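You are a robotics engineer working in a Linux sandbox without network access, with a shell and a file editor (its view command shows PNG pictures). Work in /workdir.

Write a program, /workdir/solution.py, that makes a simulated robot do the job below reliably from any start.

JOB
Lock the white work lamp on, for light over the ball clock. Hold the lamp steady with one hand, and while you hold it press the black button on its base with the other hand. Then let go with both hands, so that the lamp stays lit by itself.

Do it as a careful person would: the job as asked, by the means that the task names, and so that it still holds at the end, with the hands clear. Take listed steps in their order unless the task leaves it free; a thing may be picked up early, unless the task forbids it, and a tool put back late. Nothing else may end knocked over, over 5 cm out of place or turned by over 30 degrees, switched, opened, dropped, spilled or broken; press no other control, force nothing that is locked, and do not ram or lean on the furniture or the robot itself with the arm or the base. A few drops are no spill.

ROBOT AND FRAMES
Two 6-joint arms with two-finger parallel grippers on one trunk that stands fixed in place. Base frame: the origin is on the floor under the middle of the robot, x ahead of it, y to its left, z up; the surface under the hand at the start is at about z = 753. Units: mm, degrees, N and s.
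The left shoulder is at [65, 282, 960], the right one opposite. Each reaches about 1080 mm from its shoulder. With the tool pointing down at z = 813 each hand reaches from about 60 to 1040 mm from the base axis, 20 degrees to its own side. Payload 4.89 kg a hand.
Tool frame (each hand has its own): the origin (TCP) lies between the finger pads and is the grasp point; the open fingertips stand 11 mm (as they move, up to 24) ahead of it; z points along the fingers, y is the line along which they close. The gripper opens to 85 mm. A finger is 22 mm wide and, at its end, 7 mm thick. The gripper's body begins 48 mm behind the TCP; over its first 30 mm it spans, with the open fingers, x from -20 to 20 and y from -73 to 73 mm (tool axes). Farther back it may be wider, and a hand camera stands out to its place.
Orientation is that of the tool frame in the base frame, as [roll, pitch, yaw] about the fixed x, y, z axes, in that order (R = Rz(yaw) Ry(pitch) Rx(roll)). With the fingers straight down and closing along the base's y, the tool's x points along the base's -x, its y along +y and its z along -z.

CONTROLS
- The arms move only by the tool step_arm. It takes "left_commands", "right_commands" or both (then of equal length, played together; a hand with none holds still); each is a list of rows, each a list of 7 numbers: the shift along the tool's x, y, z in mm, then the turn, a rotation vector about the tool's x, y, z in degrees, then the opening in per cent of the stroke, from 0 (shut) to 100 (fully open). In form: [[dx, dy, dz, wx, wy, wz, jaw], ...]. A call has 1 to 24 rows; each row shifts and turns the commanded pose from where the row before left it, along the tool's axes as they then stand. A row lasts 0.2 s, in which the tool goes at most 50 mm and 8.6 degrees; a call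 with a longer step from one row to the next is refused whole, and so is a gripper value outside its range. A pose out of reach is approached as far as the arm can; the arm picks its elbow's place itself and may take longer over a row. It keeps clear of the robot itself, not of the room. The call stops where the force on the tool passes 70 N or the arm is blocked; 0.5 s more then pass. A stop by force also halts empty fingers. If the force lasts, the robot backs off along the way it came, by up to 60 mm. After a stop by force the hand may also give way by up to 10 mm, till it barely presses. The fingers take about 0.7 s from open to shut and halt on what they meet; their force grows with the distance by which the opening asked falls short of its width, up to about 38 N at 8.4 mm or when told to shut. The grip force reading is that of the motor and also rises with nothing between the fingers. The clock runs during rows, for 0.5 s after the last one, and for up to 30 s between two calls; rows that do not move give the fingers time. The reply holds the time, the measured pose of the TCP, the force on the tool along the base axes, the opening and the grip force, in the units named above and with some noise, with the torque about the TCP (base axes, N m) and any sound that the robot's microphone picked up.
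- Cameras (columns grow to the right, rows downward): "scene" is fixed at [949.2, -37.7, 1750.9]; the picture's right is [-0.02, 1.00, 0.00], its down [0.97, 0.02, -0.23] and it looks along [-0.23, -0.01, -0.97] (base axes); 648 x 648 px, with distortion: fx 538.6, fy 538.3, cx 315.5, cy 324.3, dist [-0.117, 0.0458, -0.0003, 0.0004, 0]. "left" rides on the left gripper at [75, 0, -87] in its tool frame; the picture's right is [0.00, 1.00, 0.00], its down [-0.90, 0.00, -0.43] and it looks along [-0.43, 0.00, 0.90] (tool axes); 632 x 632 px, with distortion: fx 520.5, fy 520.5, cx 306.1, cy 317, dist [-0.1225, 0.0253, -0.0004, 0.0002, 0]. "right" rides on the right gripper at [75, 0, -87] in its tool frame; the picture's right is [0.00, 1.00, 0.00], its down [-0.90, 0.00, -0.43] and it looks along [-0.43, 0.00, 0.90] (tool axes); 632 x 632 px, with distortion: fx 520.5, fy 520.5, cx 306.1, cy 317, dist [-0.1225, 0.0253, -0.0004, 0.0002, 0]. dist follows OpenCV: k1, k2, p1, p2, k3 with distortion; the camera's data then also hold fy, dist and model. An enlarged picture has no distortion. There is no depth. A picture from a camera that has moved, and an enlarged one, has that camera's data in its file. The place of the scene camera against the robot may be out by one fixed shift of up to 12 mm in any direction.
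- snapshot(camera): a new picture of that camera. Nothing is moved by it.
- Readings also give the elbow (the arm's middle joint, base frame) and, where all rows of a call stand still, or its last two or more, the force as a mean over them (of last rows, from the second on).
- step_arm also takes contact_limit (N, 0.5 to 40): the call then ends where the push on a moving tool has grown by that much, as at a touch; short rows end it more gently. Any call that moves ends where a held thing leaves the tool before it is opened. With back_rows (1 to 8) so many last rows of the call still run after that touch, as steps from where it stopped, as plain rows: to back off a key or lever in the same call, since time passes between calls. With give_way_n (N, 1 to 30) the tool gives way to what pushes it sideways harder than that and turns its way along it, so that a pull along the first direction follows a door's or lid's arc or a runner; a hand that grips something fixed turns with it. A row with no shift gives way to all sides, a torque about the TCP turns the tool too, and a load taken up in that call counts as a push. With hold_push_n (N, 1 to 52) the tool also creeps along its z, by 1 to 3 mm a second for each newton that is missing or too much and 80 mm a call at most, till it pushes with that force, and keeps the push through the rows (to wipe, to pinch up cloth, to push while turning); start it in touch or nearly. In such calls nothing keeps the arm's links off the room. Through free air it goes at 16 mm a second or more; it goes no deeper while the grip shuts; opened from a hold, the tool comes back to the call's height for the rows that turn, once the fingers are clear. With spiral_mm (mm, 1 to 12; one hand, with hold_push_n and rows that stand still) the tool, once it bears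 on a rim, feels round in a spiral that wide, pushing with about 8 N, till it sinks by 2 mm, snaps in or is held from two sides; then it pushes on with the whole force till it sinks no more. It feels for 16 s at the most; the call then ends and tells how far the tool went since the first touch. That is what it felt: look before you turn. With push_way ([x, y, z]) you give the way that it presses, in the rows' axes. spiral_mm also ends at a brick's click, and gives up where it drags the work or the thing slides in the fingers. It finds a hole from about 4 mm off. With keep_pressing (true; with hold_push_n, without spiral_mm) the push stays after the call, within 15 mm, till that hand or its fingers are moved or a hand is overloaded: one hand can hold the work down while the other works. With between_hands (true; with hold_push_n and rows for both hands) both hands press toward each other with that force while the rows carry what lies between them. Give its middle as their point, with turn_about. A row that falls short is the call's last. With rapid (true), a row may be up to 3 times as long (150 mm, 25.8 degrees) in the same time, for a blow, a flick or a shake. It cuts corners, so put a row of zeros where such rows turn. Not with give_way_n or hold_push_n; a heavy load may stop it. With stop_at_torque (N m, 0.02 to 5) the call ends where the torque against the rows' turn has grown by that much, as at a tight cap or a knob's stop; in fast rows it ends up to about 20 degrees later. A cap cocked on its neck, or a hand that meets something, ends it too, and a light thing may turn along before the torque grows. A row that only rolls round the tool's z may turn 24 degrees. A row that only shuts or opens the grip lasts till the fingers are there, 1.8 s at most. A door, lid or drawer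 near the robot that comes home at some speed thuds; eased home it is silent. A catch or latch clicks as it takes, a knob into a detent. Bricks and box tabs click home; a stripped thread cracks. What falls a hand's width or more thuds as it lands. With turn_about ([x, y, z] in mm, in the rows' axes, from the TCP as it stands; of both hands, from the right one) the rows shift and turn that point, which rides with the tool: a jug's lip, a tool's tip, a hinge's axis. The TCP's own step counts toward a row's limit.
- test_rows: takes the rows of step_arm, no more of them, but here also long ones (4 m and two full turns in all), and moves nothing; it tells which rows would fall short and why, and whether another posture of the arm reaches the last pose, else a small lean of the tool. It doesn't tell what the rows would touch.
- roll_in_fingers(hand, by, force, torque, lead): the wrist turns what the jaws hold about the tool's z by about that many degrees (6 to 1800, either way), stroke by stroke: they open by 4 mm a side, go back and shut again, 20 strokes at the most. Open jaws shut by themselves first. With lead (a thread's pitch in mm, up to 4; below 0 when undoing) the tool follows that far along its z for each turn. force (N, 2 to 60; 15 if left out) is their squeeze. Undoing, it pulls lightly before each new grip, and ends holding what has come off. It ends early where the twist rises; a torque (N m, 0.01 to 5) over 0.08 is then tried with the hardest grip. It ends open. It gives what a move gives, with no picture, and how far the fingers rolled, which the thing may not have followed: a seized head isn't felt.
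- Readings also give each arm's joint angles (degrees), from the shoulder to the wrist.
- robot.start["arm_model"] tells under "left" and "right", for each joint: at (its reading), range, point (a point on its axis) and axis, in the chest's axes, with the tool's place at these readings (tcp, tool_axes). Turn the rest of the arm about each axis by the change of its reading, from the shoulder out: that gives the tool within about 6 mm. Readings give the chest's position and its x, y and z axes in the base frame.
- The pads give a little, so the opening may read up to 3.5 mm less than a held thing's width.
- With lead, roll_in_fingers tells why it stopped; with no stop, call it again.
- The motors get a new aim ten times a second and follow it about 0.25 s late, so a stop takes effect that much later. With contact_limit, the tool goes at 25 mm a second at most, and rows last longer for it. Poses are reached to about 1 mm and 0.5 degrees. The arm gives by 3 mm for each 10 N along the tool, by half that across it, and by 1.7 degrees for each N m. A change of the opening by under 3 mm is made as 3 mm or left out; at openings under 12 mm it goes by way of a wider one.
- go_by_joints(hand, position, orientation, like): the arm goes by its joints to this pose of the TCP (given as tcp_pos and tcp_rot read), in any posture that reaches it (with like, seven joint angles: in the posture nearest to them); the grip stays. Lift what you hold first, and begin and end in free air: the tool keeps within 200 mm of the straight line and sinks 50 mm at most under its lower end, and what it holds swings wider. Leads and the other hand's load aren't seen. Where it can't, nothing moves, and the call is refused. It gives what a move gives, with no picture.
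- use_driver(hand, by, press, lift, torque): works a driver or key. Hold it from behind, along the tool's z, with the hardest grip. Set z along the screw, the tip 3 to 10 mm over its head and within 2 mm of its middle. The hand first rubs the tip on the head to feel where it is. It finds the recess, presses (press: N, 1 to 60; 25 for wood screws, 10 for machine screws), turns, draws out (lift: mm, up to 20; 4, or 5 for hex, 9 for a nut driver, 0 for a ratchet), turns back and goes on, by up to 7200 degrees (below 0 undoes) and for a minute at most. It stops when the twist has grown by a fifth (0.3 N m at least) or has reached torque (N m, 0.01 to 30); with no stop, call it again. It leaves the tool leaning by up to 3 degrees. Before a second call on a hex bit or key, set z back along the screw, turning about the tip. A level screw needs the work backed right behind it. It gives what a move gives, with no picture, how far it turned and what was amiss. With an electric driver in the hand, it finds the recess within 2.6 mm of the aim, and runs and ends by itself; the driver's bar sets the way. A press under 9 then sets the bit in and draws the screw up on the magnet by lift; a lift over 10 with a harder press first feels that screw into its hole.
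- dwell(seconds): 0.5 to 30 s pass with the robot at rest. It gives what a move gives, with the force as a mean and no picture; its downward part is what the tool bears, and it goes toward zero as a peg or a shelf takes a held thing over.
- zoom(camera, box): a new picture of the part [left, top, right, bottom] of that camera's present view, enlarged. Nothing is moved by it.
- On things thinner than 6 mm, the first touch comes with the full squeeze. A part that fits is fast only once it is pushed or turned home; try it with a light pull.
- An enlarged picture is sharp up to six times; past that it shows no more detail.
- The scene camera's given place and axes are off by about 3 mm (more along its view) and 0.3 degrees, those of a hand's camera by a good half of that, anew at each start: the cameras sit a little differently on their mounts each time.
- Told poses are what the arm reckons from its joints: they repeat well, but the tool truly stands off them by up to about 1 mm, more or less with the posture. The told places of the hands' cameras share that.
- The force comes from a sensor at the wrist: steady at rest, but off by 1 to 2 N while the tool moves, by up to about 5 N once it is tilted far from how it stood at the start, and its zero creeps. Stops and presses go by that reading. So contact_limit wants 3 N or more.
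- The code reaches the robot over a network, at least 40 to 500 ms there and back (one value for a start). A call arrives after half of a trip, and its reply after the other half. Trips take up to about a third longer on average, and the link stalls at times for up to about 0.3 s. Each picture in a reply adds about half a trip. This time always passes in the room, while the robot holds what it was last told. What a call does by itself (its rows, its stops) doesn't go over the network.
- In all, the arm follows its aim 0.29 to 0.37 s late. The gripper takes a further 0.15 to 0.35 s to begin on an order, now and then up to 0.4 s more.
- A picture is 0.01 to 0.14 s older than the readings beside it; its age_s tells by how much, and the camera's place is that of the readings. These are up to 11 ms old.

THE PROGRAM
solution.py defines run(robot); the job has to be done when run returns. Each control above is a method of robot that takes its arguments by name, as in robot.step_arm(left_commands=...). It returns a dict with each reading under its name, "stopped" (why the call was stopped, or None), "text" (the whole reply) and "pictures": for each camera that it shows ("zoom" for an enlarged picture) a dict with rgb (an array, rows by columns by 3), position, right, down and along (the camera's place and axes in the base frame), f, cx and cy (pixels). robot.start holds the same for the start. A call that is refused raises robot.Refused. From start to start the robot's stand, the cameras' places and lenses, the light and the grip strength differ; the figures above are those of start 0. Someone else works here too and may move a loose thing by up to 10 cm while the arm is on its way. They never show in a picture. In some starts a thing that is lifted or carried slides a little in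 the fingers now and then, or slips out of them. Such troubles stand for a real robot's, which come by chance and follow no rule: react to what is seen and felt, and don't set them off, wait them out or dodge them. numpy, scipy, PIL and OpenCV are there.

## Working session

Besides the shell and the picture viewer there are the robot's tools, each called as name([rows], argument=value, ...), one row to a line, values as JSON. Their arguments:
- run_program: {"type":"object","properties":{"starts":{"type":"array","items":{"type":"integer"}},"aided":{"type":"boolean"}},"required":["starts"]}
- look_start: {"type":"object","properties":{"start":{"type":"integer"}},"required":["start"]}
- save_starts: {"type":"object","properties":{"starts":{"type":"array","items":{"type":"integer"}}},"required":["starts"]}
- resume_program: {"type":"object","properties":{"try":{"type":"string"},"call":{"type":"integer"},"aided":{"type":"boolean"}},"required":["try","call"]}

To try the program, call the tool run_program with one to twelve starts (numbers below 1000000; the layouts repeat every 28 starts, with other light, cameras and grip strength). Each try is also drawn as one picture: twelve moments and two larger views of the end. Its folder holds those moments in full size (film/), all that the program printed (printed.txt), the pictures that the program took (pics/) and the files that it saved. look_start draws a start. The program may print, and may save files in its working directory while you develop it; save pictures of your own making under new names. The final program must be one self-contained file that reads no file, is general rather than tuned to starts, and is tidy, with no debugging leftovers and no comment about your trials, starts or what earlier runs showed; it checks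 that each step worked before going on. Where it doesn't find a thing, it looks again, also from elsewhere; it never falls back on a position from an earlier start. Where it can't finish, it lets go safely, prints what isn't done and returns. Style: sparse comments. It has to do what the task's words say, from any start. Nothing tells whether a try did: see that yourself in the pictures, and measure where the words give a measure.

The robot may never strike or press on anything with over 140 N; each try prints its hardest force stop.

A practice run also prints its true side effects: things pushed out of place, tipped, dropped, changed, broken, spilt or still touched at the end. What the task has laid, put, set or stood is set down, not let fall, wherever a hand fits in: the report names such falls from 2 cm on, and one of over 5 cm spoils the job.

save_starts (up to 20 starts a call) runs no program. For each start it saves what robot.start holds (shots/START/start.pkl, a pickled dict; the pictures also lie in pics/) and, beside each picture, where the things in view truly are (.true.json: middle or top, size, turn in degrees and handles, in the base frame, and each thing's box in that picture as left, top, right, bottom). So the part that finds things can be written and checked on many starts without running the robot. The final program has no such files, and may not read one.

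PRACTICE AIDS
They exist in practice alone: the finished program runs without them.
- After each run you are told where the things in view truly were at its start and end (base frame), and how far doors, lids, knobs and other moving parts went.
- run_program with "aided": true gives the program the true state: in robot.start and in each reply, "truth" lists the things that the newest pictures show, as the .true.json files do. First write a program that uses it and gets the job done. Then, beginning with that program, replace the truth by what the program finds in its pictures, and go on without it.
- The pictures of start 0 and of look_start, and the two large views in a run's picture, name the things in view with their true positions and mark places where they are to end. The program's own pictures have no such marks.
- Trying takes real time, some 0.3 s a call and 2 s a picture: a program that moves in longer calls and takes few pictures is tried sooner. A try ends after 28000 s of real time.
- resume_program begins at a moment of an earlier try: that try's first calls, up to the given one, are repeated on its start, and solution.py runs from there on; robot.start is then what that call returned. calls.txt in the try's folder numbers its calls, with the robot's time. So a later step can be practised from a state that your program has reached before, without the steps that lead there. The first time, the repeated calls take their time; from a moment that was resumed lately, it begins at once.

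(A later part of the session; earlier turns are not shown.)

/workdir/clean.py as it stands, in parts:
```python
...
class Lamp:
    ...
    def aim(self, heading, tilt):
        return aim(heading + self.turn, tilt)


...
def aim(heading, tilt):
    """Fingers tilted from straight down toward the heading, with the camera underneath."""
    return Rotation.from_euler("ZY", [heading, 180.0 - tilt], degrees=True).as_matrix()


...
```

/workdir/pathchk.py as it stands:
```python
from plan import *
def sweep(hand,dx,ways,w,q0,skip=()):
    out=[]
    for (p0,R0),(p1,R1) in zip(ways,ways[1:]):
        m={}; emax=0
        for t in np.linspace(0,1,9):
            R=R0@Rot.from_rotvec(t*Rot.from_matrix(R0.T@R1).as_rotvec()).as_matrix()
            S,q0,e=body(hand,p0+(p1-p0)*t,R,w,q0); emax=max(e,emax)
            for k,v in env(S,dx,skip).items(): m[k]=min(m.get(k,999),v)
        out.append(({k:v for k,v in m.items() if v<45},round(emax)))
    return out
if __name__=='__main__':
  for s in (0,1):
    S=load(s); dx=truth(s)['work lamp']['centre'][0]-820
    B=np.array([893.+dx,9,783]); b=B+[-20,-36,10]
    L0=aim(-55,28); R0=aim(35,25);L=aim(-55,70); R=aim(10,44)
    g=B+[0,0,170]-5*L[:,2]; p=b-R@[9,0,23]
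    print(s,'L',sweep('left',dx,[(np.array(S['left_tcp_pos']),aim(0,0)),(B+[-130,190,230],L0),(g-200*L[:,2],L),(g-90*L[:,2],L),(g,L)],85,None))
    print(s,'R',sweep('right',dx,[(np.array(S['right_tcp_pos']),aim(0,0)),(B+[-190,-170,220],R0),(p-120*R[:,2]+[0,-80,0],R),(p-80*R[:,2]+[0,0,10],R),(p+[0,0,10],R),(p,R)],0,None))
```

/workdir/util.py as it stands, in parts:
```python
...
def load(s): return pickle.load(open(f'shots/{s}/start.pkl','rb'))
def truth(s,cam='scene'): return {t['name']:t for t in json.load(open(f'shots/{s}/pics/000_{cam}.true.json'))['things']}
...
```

```bash
cd /workdir && cat tscene.py; cat util.py | head -30
```

```text
from util import *
import solution as S, sys, time, os
for s in sorted(int(x) for x in os.listdir('shots')):
    if s<int(sys.argv[1]): continue
    p=load(s)['pictures']['scene']; B=np.array(truth(s)['work lamp']['centre'])+[73,0,783-955]
    t=time.time(); l=S.find_from_above(p); t=time.time()-t
    m=np.array([*S.BENCH_MIDDLE,783.]); low=S.TopView(p,m,450); pl=low.light_discs(57.5); c=S.peaks(pl,4)
    h=S.head_fit(p,low.points[c[0]]); b=S.button_fit(p,low.points[c[0]]); ok=abs(S.YAWS)<5; bad=abs(S.YAWS)>15
    other=max((pl[k]+S.head_fit(p,low.points[k])+S.button_fit(p,low.points[k])).max() for k in c[1:])
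    print(s,None if l is None else ((l.middle-B).round().tolist(),float(l.yaw)),'plate %.2f head %.2f/%.2f button %.2f/%.2f total %.2f/%.2f other %.2f t %.1f'%(pl[c[0]],h[ok].max(),h[bad].max(),b[ok].max(),b[bad].max(),pl[c[0]]+(h+b)[ok].max(),pl[c[0]]+(h+b)[bad].max(),other,t))
import json,pickle,numpy as np,cv2
def load(s): return pickle.load(open(f'shots/{s}/start.pkl','rb'))
def truth(s,cam='scene'): return {t['name']:t for t in json.load(open(f'shots/{s}/pics/000_{cam}.true.json'))['things']}
def proj(p,P):
    P=np.atleast_2d(np.asarray(P,float))-np.asarray(p['position'])
    z=P@np.asarray(p['along']); x=P@np.asarray(p['right'])/z; y=P@np.asarray(p['down'])/z
    d=p.get('dist')
    if d is not None:
        r2=x*x+y*y; k=1+d[0]*r2+d[1]*r2*r2+d[4]*r2**3
        x,y=x*k+2*d[2]*x*y+d[3]*(r2+2*x*x), y*k+d[2]*(r2+2*y*y)+2*d[3]*x*y
    return np.c_[p['cx']+p['f']*x,p['cy']+p.get('fy',p['f'])*y]
def ray(p,uv):
    uv=np.atleast_2d(np.asarray(uv,float))
    K=np.array([[p['f'],0,p['cx']],[0,p.get('fy',p['f']),p['cy']],[0,0,1]])
    d=p.get('dist'); d=np.zeros(5) if d is None else np.asarray(d,float)
    n=cv2.undistortPoints(uv[:,None],K,d)[:,0]
    r=n[:,:1]*np.asarray(p['right'])+n[:,1:]*np.asarray(p['down'])+np.asarray(p['along'])
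    return r/np.linalg.norm(r,axis=1,keepdims=True)
def circ(c,r,n=60):
    a=np.linspace(0,2*np.pi,n); return np.asarray(c,float)+np.c_[r*np.cos(a),r*np.sin(a),0*a]
def tri(obs):
    A=np.zeros((3,3));b=np.zeros(3)
    for o,d in obs:
        M=np.eye(3)-np.outer(d,d);A+=M;b+=M@o
    X=np.linalg.solve(A,b)
    return X,[np.linalg.norm(np.cross(X-o,d)) for o,d in obs]
def loadpic(path):
    p=json.load(open(path.replace('.png','.json'))); p['rgb']=cv2.imread(path)[:,:,::-1].copy()
    for k in ('position','right','down','along'): p[k]=np.array(p[k])
    return p
```

```bash
cd /workdir && python tscene.py 1000 2>&1 | cut -c1-150; python - <<'EOF'
from util import *
import os
c=set(); lo=np.full((2,3),1e9); hi=-lo
for s in os.listdir('shots'):
    t=truth(s); S=load(s)
    if 'work lamp' in t: c.add(tuple(np.round(t['work lamp']['centre'])))
    P=np.array([S['left_tcp_pos'],S['right_tcp_pos']]); lo=np.minimum(lo,P); hi=np.maximum(hi,P)
print(c); print(lo,hi)
EOF
```

```text
1001 ([-1.0, 5.0, 0.0], -0.5) plate 0.61 head 1.16/0.78 button 0.47/0.11 total 2.24/1.37 other 0.94 t 0.6
1002 ([-3.0, -1.0, 0.0], -2.5) plate 0.69 head 0.90/0.84 button 0.29/0.10 total 1.82/1.52 other 0.92 t 0.5
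1003 ([3.0, 7.0, 0.0], 0.5) plate 0.81 head 0.94/0.69 button 0.36/0.05 total 2.12/1.49 other 0.94 t 0.5
1004 ([-3.0, -5.0, 0.0], 1.5) plate 0.75 head 1.33/0.63 button 0.27/0.16 total 2.35/1.40 other 0.81 t 0.4
1005 ([-1.0, -1.0, 0.0], -1.0) plate 0.80 head 0.90/0.53 button 0.32/0.12 total 2.02/1.32 other 0.88 t 0.5
1006 ([5.0, -1.0, 0.0], 1.0) plate 0.74 head 1.48/0.79 button 0.53/0.17 total 2.75/1.46 other 1.19 t 0.5
1007 ([-3.0, 7.0, 0.0], 1.0) plate 0.78 head 1.07/0.47 button 0.27/0.10 total 2.12/1.24 other 0.87 t 0.4
1008 ([-5.0, 1.0, 0.0], -1.0) plate 0.73 head 0.94/0.67 button 0.26/0.10 total 1.93/1.39 other 0.94 t 0.5
1009 ([3.0, 1.0, 0.0], 2.0) plate 0.77 head 1.16/0.56 button 0.49/0.03 total 2.36/1.32 other 0.97 t 0.4
1010 ([-5.0, 5.0, 0.0], 0.5) plate 0.78 head 1.30/0.60 button 0.44/0.09 total 2.51/1.35 other 0.92 t 0.6
1011 ([-5.0, 9.0, 0.0], 2.0) plate 0.59 head 1.24/0.61 button 0.38/0.12 total 2.21/1.22 other 0.93 t 0.4
1012 ([-5.0, 3.0, 0.0], -0.5) plate 0.79 head 0.96/0.65 button 0.35/0.10 total 2.09/1.42 other 0.91 t 0.5
1013 ([3.0, -3.0, 0.0], 0.5) plate 0.77 head 0.93/0.64 button 0.37/0.05 total 2.08/1.40 other 1.05 t 0.4
1014 ([-1.0, -3.0, 0.0], -0.5) plate 0.78 head 1.38/0.63 button 0.61/0.04 total 2.77/1.38 other 1.39 t 0.4
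1015 ([-3.0, -7.0, 0.0], 0.0) plate 0.74 head 1.31/0.61 button 0.60/0.06 total 2.62/1.35 other 0.86 t 0.4
1016 ([1.0, 1.0, 0.0], 0.5) plate 0.80 head 1.20/0.64 button 0.43/0.01 total 2.43/1.43 other 0.94 t 0.4
1017 ([-1.0, 1.0, 0.0], 0.0) plate 0.76 head 1.32/0.55 button 0.43/0.18 total 2.51/1.26 other 1.04 t 0.4
1018 ([-7.0, 3.0, 0.0], 0.0) plate 0.72 head 1.25/0.53 button 0.45/0.01 total 2.42/1.21 other 1.11 t 0.4
1019 ([1.0, -7.0, 0.0], 0.5) plate 0.62 head 1.13/0.56 button 0.17/0.05 total 1.92/1.16 other 0.83 t 0.4
1020 ([3.0, -1.0, 0.0], 1.0) plate 0.79 head 1.22/0.83 button 0.36/0.12 total 2.34/1.61 other 1.05 t 0.4
1021 ([1.0, 3.0, 0.0], 1.0) plate 0.79 head 1.09/0.58 button 0.52/0.05 total 2.41/1.36 other 0.77 t 0.4
1022 ([-5.0, 3.0, 0.0], 1.5) plate 0.79 head 1.22/0.73 button 0.51/0.03 total 2.51/1.49 other 0.86 t 0.4
1023 ([5.0, 7.0, 0.0], 2.0) plate 0.78 head 1.13/0.79 button 0.33/0.13 total 2.24/1.57 other 0.99 t 0.4
1024 ([1.0, 1.0, 0.0], 0.5) plate 0.78 head 0.90/0.64 button 0.41/0.08 total 2.07/1.41 other 1.09 t 0.4
1025 ([1.0, 3.0, 0.0], -1.0) plate 0.70 head 1.12/0.64 button 0.40/0.13 total 2.22/1.33 other 0.99 t 0.4
1026 ([5.0, -1.0, 0.0], 1.5) plate 0.75 head 1.26/0.69 button 0.45/0.02 total 2.46/1.39 other 1.20 t 0.4
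1027 ([3.0, 5.0, 0.0], -1.0) plate 0.74 head 1.08/0.60 button 0.43/0.10 total 2.25/1.33 other 1.08 t 0.5
1028 ([-3.0, -3.0, 0.0], -1.5) plate 0.76 head 1.07/0.64 button 0.54/0.04 total 2.37/1.39 other 0.91 t 0.5
1029 ([9.0, 5.0, 0.0], 2.0) plate 0.72 head 1.23/0.65 button 0.32/0.11 total 2.27/1.37 other 1.33 t 0.4
1030 ([1.0, -1.0, 0.0], 1.0) plate 0.79 head 1.28/0.65 button 0.61/0.05 total 2.68/1.42 other 1.06 t 0.5
1031 ([-5.0, 3.0, 0.0], 0.0) plate 0.76 head 1.21/0.58 button 0.46/0.17 total 2.44/1.34 other 0.98 t 0.4
1032 ([-3.0, 1.0, 0.0], -1.5) plate 0.75 head 1.32/0.59 button 0.40/0.18 total 2.47/1.36 other 0.90 t 0.5
1033 ([-1.0, 5.0, 0.0], 1.0) plate 0.81 head 0.89/0.72 button 0.44/0.01 total 2.14/1.48 other 1.07 t 0.4
1034 ([-1.0, 1.0, 0.0], -0.5) plate 0.80 head 0.89/0.52 button 0.35/0.06 total 2.04/1.31 other 1.01 t 0.4
1035 ([-3.0, -5.0, 0.0], 0.5) plate 0.80 head 1.13/0.70 button 0.32/0.07 total 2.25/1.49 other 1.12 t 0.4
1036 ([-5.0, 1.0, 0.0], -0.5) plate 0.77 head 1.05/0.57 button 0.60/0.07 total 2.42/1.34 other 0.96 t 0.4
1037 ([3.0, -3.0, 0.0], -0.5) plate 0.56 head 1.24/0.77 button 0.38/0.11 total 2.19/1.30 other 0.87 t 0.4
1038 ([7.0, 7.0, 0.0], 0.0) plate 0.78 head 0.84/0.46 button 0.23/0.10 total 1.85/1.23 other 0.87 t 0.4
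1039 ([-1.0, -13.0, 0.0], 1.0) plate 0.76 head 1.33/0.73 button 0.54/0.04 total 2.60/1.41 other 1.02 t 0.5
1040 ([-1.0, -1.0, 0.0], -0.5) plate 0.78 head 0.82/0.75 button 0.38/0.07 total 1.96/1.52 other 1.09 t 0.5
1041 ([9.0, 5.0, 0.0], -0.5) plate 0.80 head 1.05/0.65 button 0.35/0.08 total 2.19/1.53 other 1.01 t 0.5
1042 ([1.0, -1.0, 0.0], 0.0) plate 0.74 head 1.15/0.61 button 0.40/0.13 total 2.28/1.31 other 1.18 t 0.5
1043 ([3.0, 5.0, 0.0], 1.5) plate 0.79 head 1.18/0.58 button 0.63/0.05 total 2.60/1.37 other 1.06 t 0.4
1044 ([3.0, -1.0, 0.0], -0.5) plate 0.80 head 1.18/0.59 button 0.57/0.07 total 2.55/1.37 other 0.93 t 0.4
1045 ([3.0, -1.0, 0.0], -0.5) plate 0.77 head 0.74/0.71 button 0.43/0.05 total 1.94/1.47 other 1.08 t 0.4
1046 ([5.0, 1.0, 0.0], -1.0) plate 0.69 head 1.32/0.81 button 0.37/0.14 total 2.38/1.50 other 1.24 t 0.4
1047 ([-3.0, -1.0, 0.0], 0.0) plate 0.80 head 0.92/0.61 button 0.32/0.15 total 2.03/1.40 other 0.97 t 0.5
1048 ([-7.0, 3.0, 0.0], 1.5) plate 0.76 head 1.43/0.53 button 0.44/0.14 total 2.61/1.36 other 1.17 t 0.4
1049 ([-1.0, -3.0, 0.0], 0.0) plate 0.78 head 1.47/0.56 button 0.47/0.07 total 2.72/1.26 other 1.18 t 0.4
1050 ([-5.0, -5.0, 0.0], -0.5) plate 0.74 head 1.32/0.65 button 0.24/0.03 total 2.30/1.38 other 0.96 t 0.4
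1051 ([-5.0, -1.0, 0.0], 1.0) plate 0.78 head 1.43/0.58 button 0.37/0.15 total 2.57/1.34 other 1.09 t 0.5
1052 ([1.0, 7.0, 0.0], 0.5) plate 0.74 head 1.07/0.45 button 0.31/0.11 total 2.12/1.18 other 0.90 t 0.4
1053 ([-3.0, -1.0, 0.0], 0.5) plate 0.80 head 1.02/0.42 button 0.40/0.09 total 2.21/1.20 other 0.88 t 0.5
1054 ([-1.0, 5.0, 0.0], 0.0) plate 0.78 head 1.26/0.65 button 0.47/0.03 total 2.50/1.42 other 1.34 t 0.4
1055 ([-3.0, 1.0, 0.0], 1.0) plate 0.78 head 1.19/0.68 button 0.43/0.08 total 2.38/1.45 other 1.24 t 0.4
1056 ([-1.0, 3.0, 0.0], -1.0) plate 0.79 head 0.96/0.42 button 0.28/0.11 total 2.02/1.20 other 0.85 t 0.4
1057 ([-9.0, 5.0, 0.0], 1.0) plate 0.80 head 1.05/0.57 button 0.36/0.04 total 2.21/1.37 other 1.26 t 0.4
1058 ([3.0, 3.0, 0.0], 0.0) plate 0.69 head 1.53/0.81 button 0.49/0.21 total 2.72/1.47 other 1.15 t 0.4
1059 ([1.0, 5.0, 0.0], -1.0) plate 0.76 head 1.41/0.63 button 0.46/0.04 total 2.63/1.32 other 1.07 t 0.4
1060 ([7.0, -5.0, 0.0], 1.5) plate 0.57 head 1.33/0.68 button 0.34/0.10 total 2.25/1.22 other 1.23 t 0.4
{(np.float64(820.0), np.float64(9.0), np.float64(955.0)), (np.float64(920.0), np.float64(9.0), np.float64(955.0)), (np.float64(870.0), np.float64(9.0), np.float64(955.0))}
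[[ 497.1  161.2  999.2]
 [ 501.7 -378.7  999.7]] [[ 712.1  351.7 1109.5]
 [ 706.8 -172.6 1107.4]]
```

```bash
cd /workdir && cat > pathchk3.py <<'EOF'
from pathchk import *
rows=[]
for s in range(1001,1061):
    S=load(s); dx=truth(s)['work lamp']['centre'][0]-820; B=np.array([893.+dx,9,783])
    L=sweep('left',dx,[(np.array(S['left_tcp_pos']),aim(0,0)),(B+[-130,200,230],aim(-57,28))],85,None)[0][0]
    R=sweep('right',dx,[(np.array(S['right_tcp_pos']),aim(0,0)),(B+[-190,-180,220],aim(42,28))],85,None)[0][0]
    if L or R: print(s,dx,S['left_tcp_pos'],S['right_tcp_pos'],L,R)
    rows.append((np.hypot(*(np.array(S['left_tcp_pos'])-B-[-161,0,0])[:2]),np.hypot(*(np.array(S['right_tcp_pos'])-B-[-161,0,0])[:2]),s))
print('left nearest shade',[(round(r[0]),r[2]) for r in sorted(rows)[:4]])
print('right nearest shade',[(round(r[1]),r[2]) for r in sorted(rows,key=lambda r:r[1])[:4]])
EOF
python pathchk3.py 2>&1 | cut -c1-200
```

```text
1001 50.0 [649.9, 295.8, 1029.9] [632.1, -342.6, 1046.5] {} {'wall': 40}
1008 0.0 [526.9, 191.5, 1050.5] [674.8, -348.7, 1079.6] {} {'wall': 34}
1035 50.0 [530.6, 180.0, 1001.6] [699.4, -377.0, 1007.1] {} {'wall': 11}
1052 100.0 [629.7, 282.0, 1034.2] [703.5, -378.7, 1051.3] {} {'wall': 9}
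1053 50.0 [581.0, 193.7, 1068.8] [695.4, -337.0, 1008.8] {} {'wall': 44}
1057 50.0 [583.7, 218.7, 1070.1] [661.0, -363.1, 1079.2] {} {'wall': 23}
left nearest shade [(232, 1042), (248, 1045), (253, 1039), (260, 1010)]
right nearest shade [(244, 1036), (261, 1050), (265, 1010), (266, 1055)]
```

run_program(starts=[1002,1038,1039,1042,1036,1052])

```text
start 1002: the program ran to its end; ended at 82 s after 39 calls; force stops 0; side effects: none; picture: runs/015_start1002/film.png
truly, at the start (base frame, mm): work lamp middle [920.0, 9.0, 955.0], turned -90.0 degrees; work lamp button middle [973.0, -27.0, 790.0], slid to -0.0 (shut 0.0, open 2.0); soldering iron middle [740.0, -265.0, 787.0], turned 0.0 degrees; green carrier board middle [645.0, -155.0, 757.0], turned -86.0 degrees; soldering iron cord middle [639.0, -386.0, 760.0]; soldering station switch middle [750.0, -411.0, 818.0], turned to -9.0 degrees (shut -9.0, open 9.0); bare copper lead middle [705.0, -130.0, 754.0], turned -70.0 degrees; iron rest middle [750.0, -265.0, 775.0], turned -90.0 degrees; temperature dial middle [748.0, -395.0, 779.0], turned to -70.0 degrees (shut -70.0, open 70.0); brass wool pot middle [765.0, -185.0, 763.0], turned -90.0 degrees; white jumper wire middle [805.0, 187.0, 756.0]; blue jumper wire middle [802.0, 191.0, 753.0]; yellow jumper wire middle [801.0, 194.0, 749.0]; teal jumper wire middle [814.0, 197.0, 755.0]; soldering station middle [815.0, -375.0, 797.0], turned -90.0 degrees; sleeve offcut middle [722.0, -40.0, 757.0], turned -98.0 degrees
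truly, at the end (base frame, mm): work lamp middle [920.0, 9.0, 955.0], turned -90.0 degrees; work lamp button middle [973.0, -27.0, 790.0], slid to -0.0 (shut 0.0, open 2.0); soldering iron middle [740.0, -265.0, 787.0], turned 0.0 degrees; green carrier board middle [645.0, -155.0, 757.0], turned -86.0 degrees; soldering iron cord middle [639.0, -386.0, 760.0]; soldering station switch middle [750.0, -411.0, 818.0], turned to -9.0 degrees (shut -9.0, open 9.0); bare copper lead middle [705.0, -130.0, 754.0], turned -70.0 degrees; iron rest middle [750.0, -265.0, 775.0], turned -90.0 degrees; temperature dial middle [748.0, -395.0, 779.0], turned to -70.0 degrees (shut -70.0, open 70.0); brass wool pot middle [765.0, -185.0, 763.0], turned -90.0 degrees; white jumper wire middle [805.0, 187.0, 756.0]; blue jumper wire middle [802.0, 191.0, 753.0]; yellow jumper wire middle [801.0, 194.0, 749.0]; teal jumper wire middle [814.0, 197.0, 755.0]; soldering station middle [815.0, -375.0, 797.0], turned -90.0 degrees; tester contact slider middle [597.0, 478.0, 745.0], slid to -0.0 (shut 0.0, open 12.0)
truly, parts that move: work lamp button slides from 0 (shut) to 2 (open) mm: -0 at the start, -0 to 2 on the way, -0 at the end; soldering station switch turns from -9 (shut) to 9 (open) degrees: -9 at the start, -9 to -9 on the way, -9 at the end; temperature dial turns from -70 (shut) to 70 (open) degrees: -70 at the start, -70 to -70 on the way, -70 at the end; hour button slides from 0 (shut) to 1 (open) mm: -0 at the start, -0 to -0 on the way, -0 at the end; minute button slides from 0 (shut) to 1 (open) mm: -0 at the start, -0 to -0 on the way, -0 at the end; clock socket switch turns from -9 (shut) to 9 (open) degrees: 9 at the start, 9 to 9 on the way, 9 at the end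; tester contact slider slides from 0 (shut) to 12 (open) mm: -0 at the start, -0 to -0 on the way, -0 at the end
The lamp stays lit by itself.
Both hands are clear.

start 1038: the program ran to its end; ended at 79 s after 40 calls; force stops 0; side effects: none; picture: runs/015_start1038/film.png
truly, at the start (base frame, mm): work lamp middle [870.0, 9.0, 955.0], turned -90.0 degrees; work lamp button middle [923.0, -27.0, 790.0], slid to -0.0 (shut 0.0, open 2.0); white jumper wire middle [755.0, 187.0, 756.0]; teal jumper wire middle [764.0, 197.0, 755.0]; blue jumper wire middle [752.0, 191.0, 753.0]; yellow jumper wire middle [751.0, 194.0, 749.0]; white jumper wire middle [846.0, 234.0, 776.0]; ping pong ball middle [815.0, 258.0, 755.0], turned -104.0 degrees; teal jumper wire middle [828.0, 135.0, 802.0]; purple jumper wire middle [847.0, 230.0, 775.0]; yellow jumper wire middle [821.0, 125.0, 803.0]; ping pong ball middle [803.0, 208.0, 755.0], turned -104.0 degrees; orange jumper wire middle [849.0, 234.0, 773.0]; white jumper wire middle [822.0, 132.0, 797.0]; green jumper wire middle [848.0, 223.0, 772.0]; ping pong ball middle [770.0, 400.0, 751.0], turned -80.0 degrees
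truly, at the end (base frame, mm): work lamp middle [870.0, 9.0, 955.0], turned -90.0 degrees; work lamp button middle [923.0, -27.0, 790.0], slid to -0.0 (shut 0.0, open 2.0); white jumper wire middle [846.0, 234.0, 776.0]; ping pong ball middle [815.0, 258.0, 755.0], turned -104.0 degrees; teal jumper wire middle [828.0, 135.0, 802.0]; purple jumper wire middle [847.0, 230.0, 775.0]; yellow jumper wire middle [821.0, 125.0, 803.0]; ping pong ball middle [803.0, 208.0, 755.0], turned -104.0 degrees; orange jumper wire middle [849.0, 234.0, 773.0]; white jumper wire middle [822.0, 132.0, 797.0]; green jumper wire middle [848.0, 223.0, 772.0]; ping pong ball middle [770.0, 400.0, 751.0], turned -80.0 degrees; blue jumper wire middle [834.0, 125.0, 799.0]; ping pong ball middle [792.0, 161.0, 755.0], turned -104.0 degrees; blue dish middle [665.0, 400.0, 731.0], turned -90.0 degrees; seconds light module middle [815.0, 258.0, 736.0], turned -104.0 degrees
truly, parts that move: work lamp button slides from 0 (shut) to 2 (open) mm: -0 at the start, -0 to 2 on the way, -0 at the end; hour button slides from 0 (shut) to 1 (open) mm: -0 at the start, -0 to -0 on the way, -0 at the end; minute button slides from 0 (shut) to 1 (open) mm: -0 at the start, -0 to -0 on the way, -0 at the end
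The lamp stays lit by itself.
Both hands are clear.

start 1039: the program ran to its end; ended at 86 s after 42 calls; force stops 0; side effects: none; picture: runs/015_start1039/film.png
truly, at the start (base frame, mm): work lamp middle [820.0, 9.0, 955.0], turned -90.0 degrees; work lamp button middle [873.0, -27.0, 790.0], slid to -0.0 (shut 0.0, open 2.0); soldering iron middle [640.0, -265.0, 787.0], turned 0.0 degrees; green carrier board middle [545.0, -155.0, 757.0], turned -86.0 degrees; bare copper lead middle [605.0, -130.0, 754.0], turned -70.0 degrees; brass wool pot middle [665.0, -185.0, 763.0], turned -90.0 degrees; iron rest middle [650.0, -265.0, 775.0], turned -90.0 degrees; sleeve offcut middle [622.0, -40.0, 757.0], turned -98.0 degrees; offcut tin middle [635.0, -45.0, 761.0], turned -84.0 degrees; sleeve offcut middle [635.0, -45.0, 757.0], turned -84.0 degrees; sleeve offcut middle [648.0, -50.0, 757.0], turned -70.0 degrees; soldering station switch middle [650.0, -411.0, 818.0], turned to -9.0 degrees (shut -9.0, open 9.0); soldering iron cord middle [539.0, -386.0, 760.0]; temperature dial middle [648.0, -395.0, 779.0], turned to -70.0 degrees (shut -70.0, open 70.0); soldering station middle [715.0, -375.0, 797.0], turned -90.0 degrees; clock cord middle [778.0, -114.0, 778.0]
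truly, at the end (base frame, mm): work lamp middle [820.0, 9.0, 955.0], turned -90.0 degrees; work lamp button middle [873.0, -27.0, 790.0], slid to -0.0 (shut 0.0, open 2.0); soldering iron middle [640.0, -265.0, 787.0], turned 0.0 degrees; green carrier board middle [545.0, -155.0, 757.0], turned -86.0 degrees; bare copper lead middle [605.0, -130.0, 754.0], turned -70.0 degrees; brass wool pot middle [665.0, -185.0, 763.0], turned -90.0 degrees; iron rest middle [650.0, -265.0, 775.0], turned -90.0 degrees; sleeve offcut middle [622.0, -40.0, 757.0], turned -98.0 degrees; offcut tin middle [635.0, -45.0, 761.0], turned -84.0 degrees; sleeve offcut middle [635.0, -45.0, 757.0], turned -84.0 degrees; sleeve offcut middle [648.0, -50.0, 757.0], turned -70.0 degrees; soldering station switch middle [650.0, -411.0, 818.0], turned to -9.0 degrees (shut -9.0, open 9.0); soldering iron cord middle [539.0, -386.0, 760.0]; temperature dial middle [648.0, -395.0, 779.0], turned to -70.0 degrees (shut -70.0, open 70.0); soldering station middle [715.0, -375.0, 797.0], turned -90.0 degrees; clock cord middle [778.0, -114.0, 778.0]
truly, parts that move: work lamp button slides from 0 (shut) to 2 (open) mm: -0 at the start, -0 to 2 on the way, -0 at the end; soldering station switch turns from -9 (shut) to 9 (open) degrees: -9 at the start, -9 to -9 on the way, -9 at the end; temperature dial turns from -70 (shut) to 70 (open) degrees: -70 at the start, -70 to -70 on the way, -70 at the end; hour button slides from 0 (shut) to 1 (open) mm: -0 at the start, -0 to -0 on the way, -0 at the end; minute button slides from 0 (shut) to 1 (open) mm: -0 at the start, -0 to -0 on the way, -0 at the end
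The lamp stays lit by itself.
Both hands are clear.

start 1042: the program ran to its end; ended at 79 s after 37 calls; force stops 0; side effects: none; picture: runs/015_start1042/film.png
truly, at the start (base frame, mm): work lamp middle [820.0, 9.0, 955.0], turned -90.0 degrees; work lamp button middle [873.0, -27.0, 790.0], slid to -0.0 (shut 0.0, open 2.0); yellow jumper wire middle [771.0, 125.0, 803.0]; white jumper wire middle [705.0, 187.0, 756.0]; teal jumper wire middle [778.0, 135.0, 802.0]; soldering station switch middle [650.0, -411.0, 818.0], turned to -9.0 degrees (shut -9.0, open 9.0); blue jumper wire middle [702.0, 191.0, 753.0]; white jumper wire middle [772.0, 132.0, 797.0]; teal jumper wire middle [714.0, 197.0, 755.0]; soldering iron middle [640.0, -265.0, 787.0], turned 0.0 degrees; yellow jumper wire middle [701.0, 194.0, 749.0]; blue jumper wire middle [784.0, 125.0, 799.0]; soldering station middle [715.0, -375.0, 797.0], turned -90.0 degrees; red jumper wire middle [761.0, 126.0, 773.0]; ping pong ball middle [742.0, 161.0, 755.0], turned -104.0 degrees; ping pong ball middle [753.0, 208.0, 755.0], turned -104.0 degrees
truly, at the end (base frame, mm): work lamp middle [821.0, 9.0, 955.0], turned -90.0 degrees; work lamp button middle [874.0, -27.0, 790.0], slid to -0.0 (shut 0.0, open 2.0); yellow jumper wire middle [771.0, 125.0, 803.0]; white jumper wire middle [705.0, 187.0, 756.0]; teal jumper wire middle [778.0, 135.0, 802.0]; soldering station switch middle [650.0, -411.0, 818.0], turned to -9.0 degrees (shut -9.0, open 9.0); white jumper wire middle [772.0, 132.0, 797.0]; blue jumper wire middle [702.0, 191.0, 753.0]; teal jumper wire middle [714.0, 197.0, 755.0]; yellow jumper wire middle [701.0, 194.0, 749.0]; soldering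 iron middle [640.0, -265.0, 787.0], turned 0.0 degrees; blue jumper wire middle [784.0, 125.0, 799.0]; soldering station middle [715.0, -375.0, 797.0], turned -90.0 degrees; ping pong ball middle [742.0, 161.0, 755.0], turned -104.0 degrees; black jumper wire middle [758.0, 117.0, 775.0]; ping pong ball middle [753.0, 208.0, 755.0], turned -104.0 degrees
truly, parts that move: work lamp button slides from 0 (shut) to 2 (open) mm: -0 at the start, -0 to 2 on the way, -0 at the end; soldering station switch turns from -9 (shut) to 9 (open) degrees: -9 at the start, -9 to -9 on the way, -9 at the end; hour button slides from 0 (shut) to 1 (open) mm: -0 at the start, -0 to -0 on the way, -0 at the end; minute button slides from 0 (shut) to 1 (open) mm: -0 at the start, -0 to -0 on the way, -0 at the end
The lamp stays lit by itself.
Both hands are clear.

start 1036: the program ran to its end; ended at 83 s after 42 calls; force stops 0; side effects: none; picture: runs/015_start1036/film.png
truly, at the start (base frame, mm): work lamp middle [820.0, 9.0, 955.0], turned -90.0 degrees; work lamp button middle [873.0, -27.0, 790.0], slid to -0.0 (shut 0.0, open 2.0); clock mains adapter middle [863.0, -232.0, 841.0], turned -90.0 degrees; soldering iron middle [640.0, -265.0, 787.0], turned 0.0 degrees; brass wool pot middle [665.0, -185.0, 763.0], turned -90.0 degrees; soldering station middle [715.0, -375.0, 797.0], turned -90.0 degrees; clock socket switch middle [875.0, -298.0, 842.0], turned to 9.0 degrees (shut -9.0, open 9.0); iron rest middle [650.0, -265.0, 775.0], turned -90.0 degrees; work lamp plug middle [868.0, -133.0, 841.0], turned -90.0 degrees; soldering station switch middle [650.0, -411.0, 818.0], turned to -9.0 degrees (shut -9.0, open 9.0); soldering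 station plug middle [868.0, -364.0, 841.0], turned -90.0 degrees; clock cord middle [778.0, -114.0, 778.0]; temperature dial middle [648.0, -395.0, 779.0], turned to -70.0 degrees (shut -70.0, open 70.0); bare copper lead middle [605.0, -130.0, 754.0], turned -70.0 degrees; green carrier board middle [545.0, -155.0, 757.0], turned -86.0 degrees; work lamp cord middle [827.0, -101.0, 766.0]
truly, at the end (base frame, mm): work lamp middle [820.0, 9.0, 955.0], turned -90.0 degrees; work lamp button middle [873.0, -27.0, 790.0], slid to -0.0 (shut 0.0, open 2.0); clock mains adapter middle [863.0, -232.0, 841.0], turned -90.0 degrees; soldering iron middle [640.0, -265.0, 787.0], turned 0.0 degrees; brass wool pot middle [665.0, -185.0, 763.0], turned -90.0 degrees; soldering station middle [715.0, -375.0, 797.0], turned -90.0 degrees; clock socket switch middle [875.0, -298.0, 842.0], turned to 9.0 degrees (shut -9.0, open 9.0); iron rest middle [650.0, -265.0, 775.0], turned -90.0 degrees; work lamp plug middle [868.0, -133.0, 841.0], turned -90.0 degrees; soldering station switch middle [650.0, -411.0, 818.0], turned to -9.0 degrees (shut -9.0, open 9.0); soldering station plug middle [868.0, -364.0, 841.0], turned -90.0 degrees; clock cord middle [778.0, -114.0, 778.0]; temperature dial middle [648.0, -395.0, 779.0], turned to -70.0 degrees (shut -70.0, open 70.0); bare copper lead middle [605.0, -130.0, 754.0], turned -70.0 degrees; green carrier board middle [545.0, -155.0, 757.0], turned -86.0 degrees; work lamp cord middle [827.0, -101.0, 766.0]
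truly, parts that move: work lamp button slides from 0 (shut) to 2 (open) mm: -0 at the start, -0 to 2 on the way, -0 at the end; clock socket switch turns from -9 (shut) to 9 (open) degrees: 9 at the start, 9 to 9 on the way, 9 at the end; soldering station switch turns from -9 (shut) to 9 (open) degrees: -9 at the start, -9 to -9 on the way, -9 at the end; temperature dial turns from -70 (shut) to 70 (open) degrees: -70 at the start, -70 to -70 on the way, -70 at the end; hour button slides from 0 (shut) to 1 (open) mm: -0 at the start, -0 to -0 on the way, -0 at the end; minute button slides from 0 (shut) to 1 (open) mm: -0 at the start, -0 to -0 on the way, -0 at the end
The lamp stays lit by itself.
Both hands are clear.

start 1052: the program ran to its end; ended at 81 s after 41 calls; force stops 0; side effects: none; picture: runs/015_start1052/film.png
truly, at the start (base frame, mm): work lamp middle [920.0, 9.0, 955.0], turned -90.0 degrees; work lamp button middle [973.0, -27.0, 790.0], slid to -0.0 (shut 0.0, open 2.0); soldering station switch middle [750.0, -411.0, 818.0], turned to -9.0 degrees (shut -9.0, open 9.0); soldering station middle [815.0, -375.0, 797.0], turned -90.0 degrees; temperature dial middle [748.0, -395.0, 779.0], turned to -70.0 degrees (shut -70.0, open 70.0); charger's sprung contact middle [765.0, -452.0, 784.0], slid to -0.0 (shut 0.0, open 3.0); soldering iron middle [740.0, -265.0, 787.0], turned 0.0 degrees; soldering iron cord middle [639.0, -386.0, 760.0]; cell charger middle [790.0, -475.0, 770.0], turned -90.0 degrees; iron rest middle [750.0, -265.0, 775.0], turned -90.0 degrees; soldering station plug middle [968.0, -364.0, 841.0], turned -90.0 degrees; blue dish middle [715.0, 400.0, 731.0], turned -90.0 degrees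; white jumper wire middle [805.0, 187.0, 756.0]; blue jumper wire middle [802.0, 191.0, 753.0]; charger plug middle [968.0, -468.0, 841.0], turned -90.0 degrees; yellow jumper wire middle [801.0, 194.0, 749.0]
truly, at the end (base frame, mm): work lamp middle [920.0, 9.0, 955.0], turned -90.0 degrees; work lamp button middle [973.0, -27.0, 790.0], slid to -0.0 (shut 0.0, open 2.0); soldering station switch middle [750.0, -411.0, 818.0], turned to -9.0 degrees (shut -9.0, open 9.0); soldering station middle [815.0, -375.0, 797.0], turned -90.0 degrees; temperature dial middle [748.0, -395.0, 779.0], turned to -70.0 degrees (shut -70.0, open 70.0); charger's sprung contact middle [765.0, -452.0, 784.0], slid to -0.0 (shut 0.0, open 3.0); soldering iron middle [740.0, -265.0, 787.0], turned 0.0 degrees; soldering iron cord middle [639.0, -386.0, 760.0]; cell charger middle [790.0, -475.0, 770.0], turned -90.0 degrees; iron rest middle [750.0, -265.0, 775.0], turned -90.0 degrees; soldering station plug middle [968.0, -364.0, 841.0], turned -90.0 degrees; blue dish middle [715.0, 400.0, 731.0], turned -90.0 degrees; charger plug middle [968.0, -468.0, 841.0], turned -90.0 degrees; clock socket switch middle [975.0, -298.0, 842.0], turned to 9.0 degrees (shut -9.0, open 9.0); tester contact slider middle [597.0, 478.0, 745.0], slid to -0.0 (shut 0.0, open 12.0); brass wool pot middle [765.0, -185.0, 763.0], turned -90.0 degrees
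truly, parts that move: work lamp button slides from 0 (shut) to 2 (open) mm: -0 at the start, -0 to 2 on the way, -0 at the end; soldering station switch turns from -9 (shut) to 9 (open) degrees: -9 at the start, -9 to -9 on the way, -9 at the end; temperature dial turns from -70 (shut) to 70 (open) degrees: -70 at the start, -70 to -70 on the way, -70 at the end; charger's sprung contact slides from 0 (shut) to 3 (open) mm: -0 at the start, -0 to -0 on the way, -0 at the end; hour button slides from 0 (shut) to 1 (open) mm: -0 at the start, -0 to -0 on the way, -0 at the end; minute button slides from 0 (shut) to 1 (open) mm: -0 at the start, -0 to -0 on the way, -0 at the end; tester contact slider slides from 0 (shut) to 12 (open) mm: -0 at the start, -0 to -0 on the way, -0 at the end; clock socket switch turns from -9 (shut) to 9 (open) degrees: 9 at the start, 9 to 9 on the way, 9 at the end
The lamp stays lit by itself.
Both hands are clear.
```

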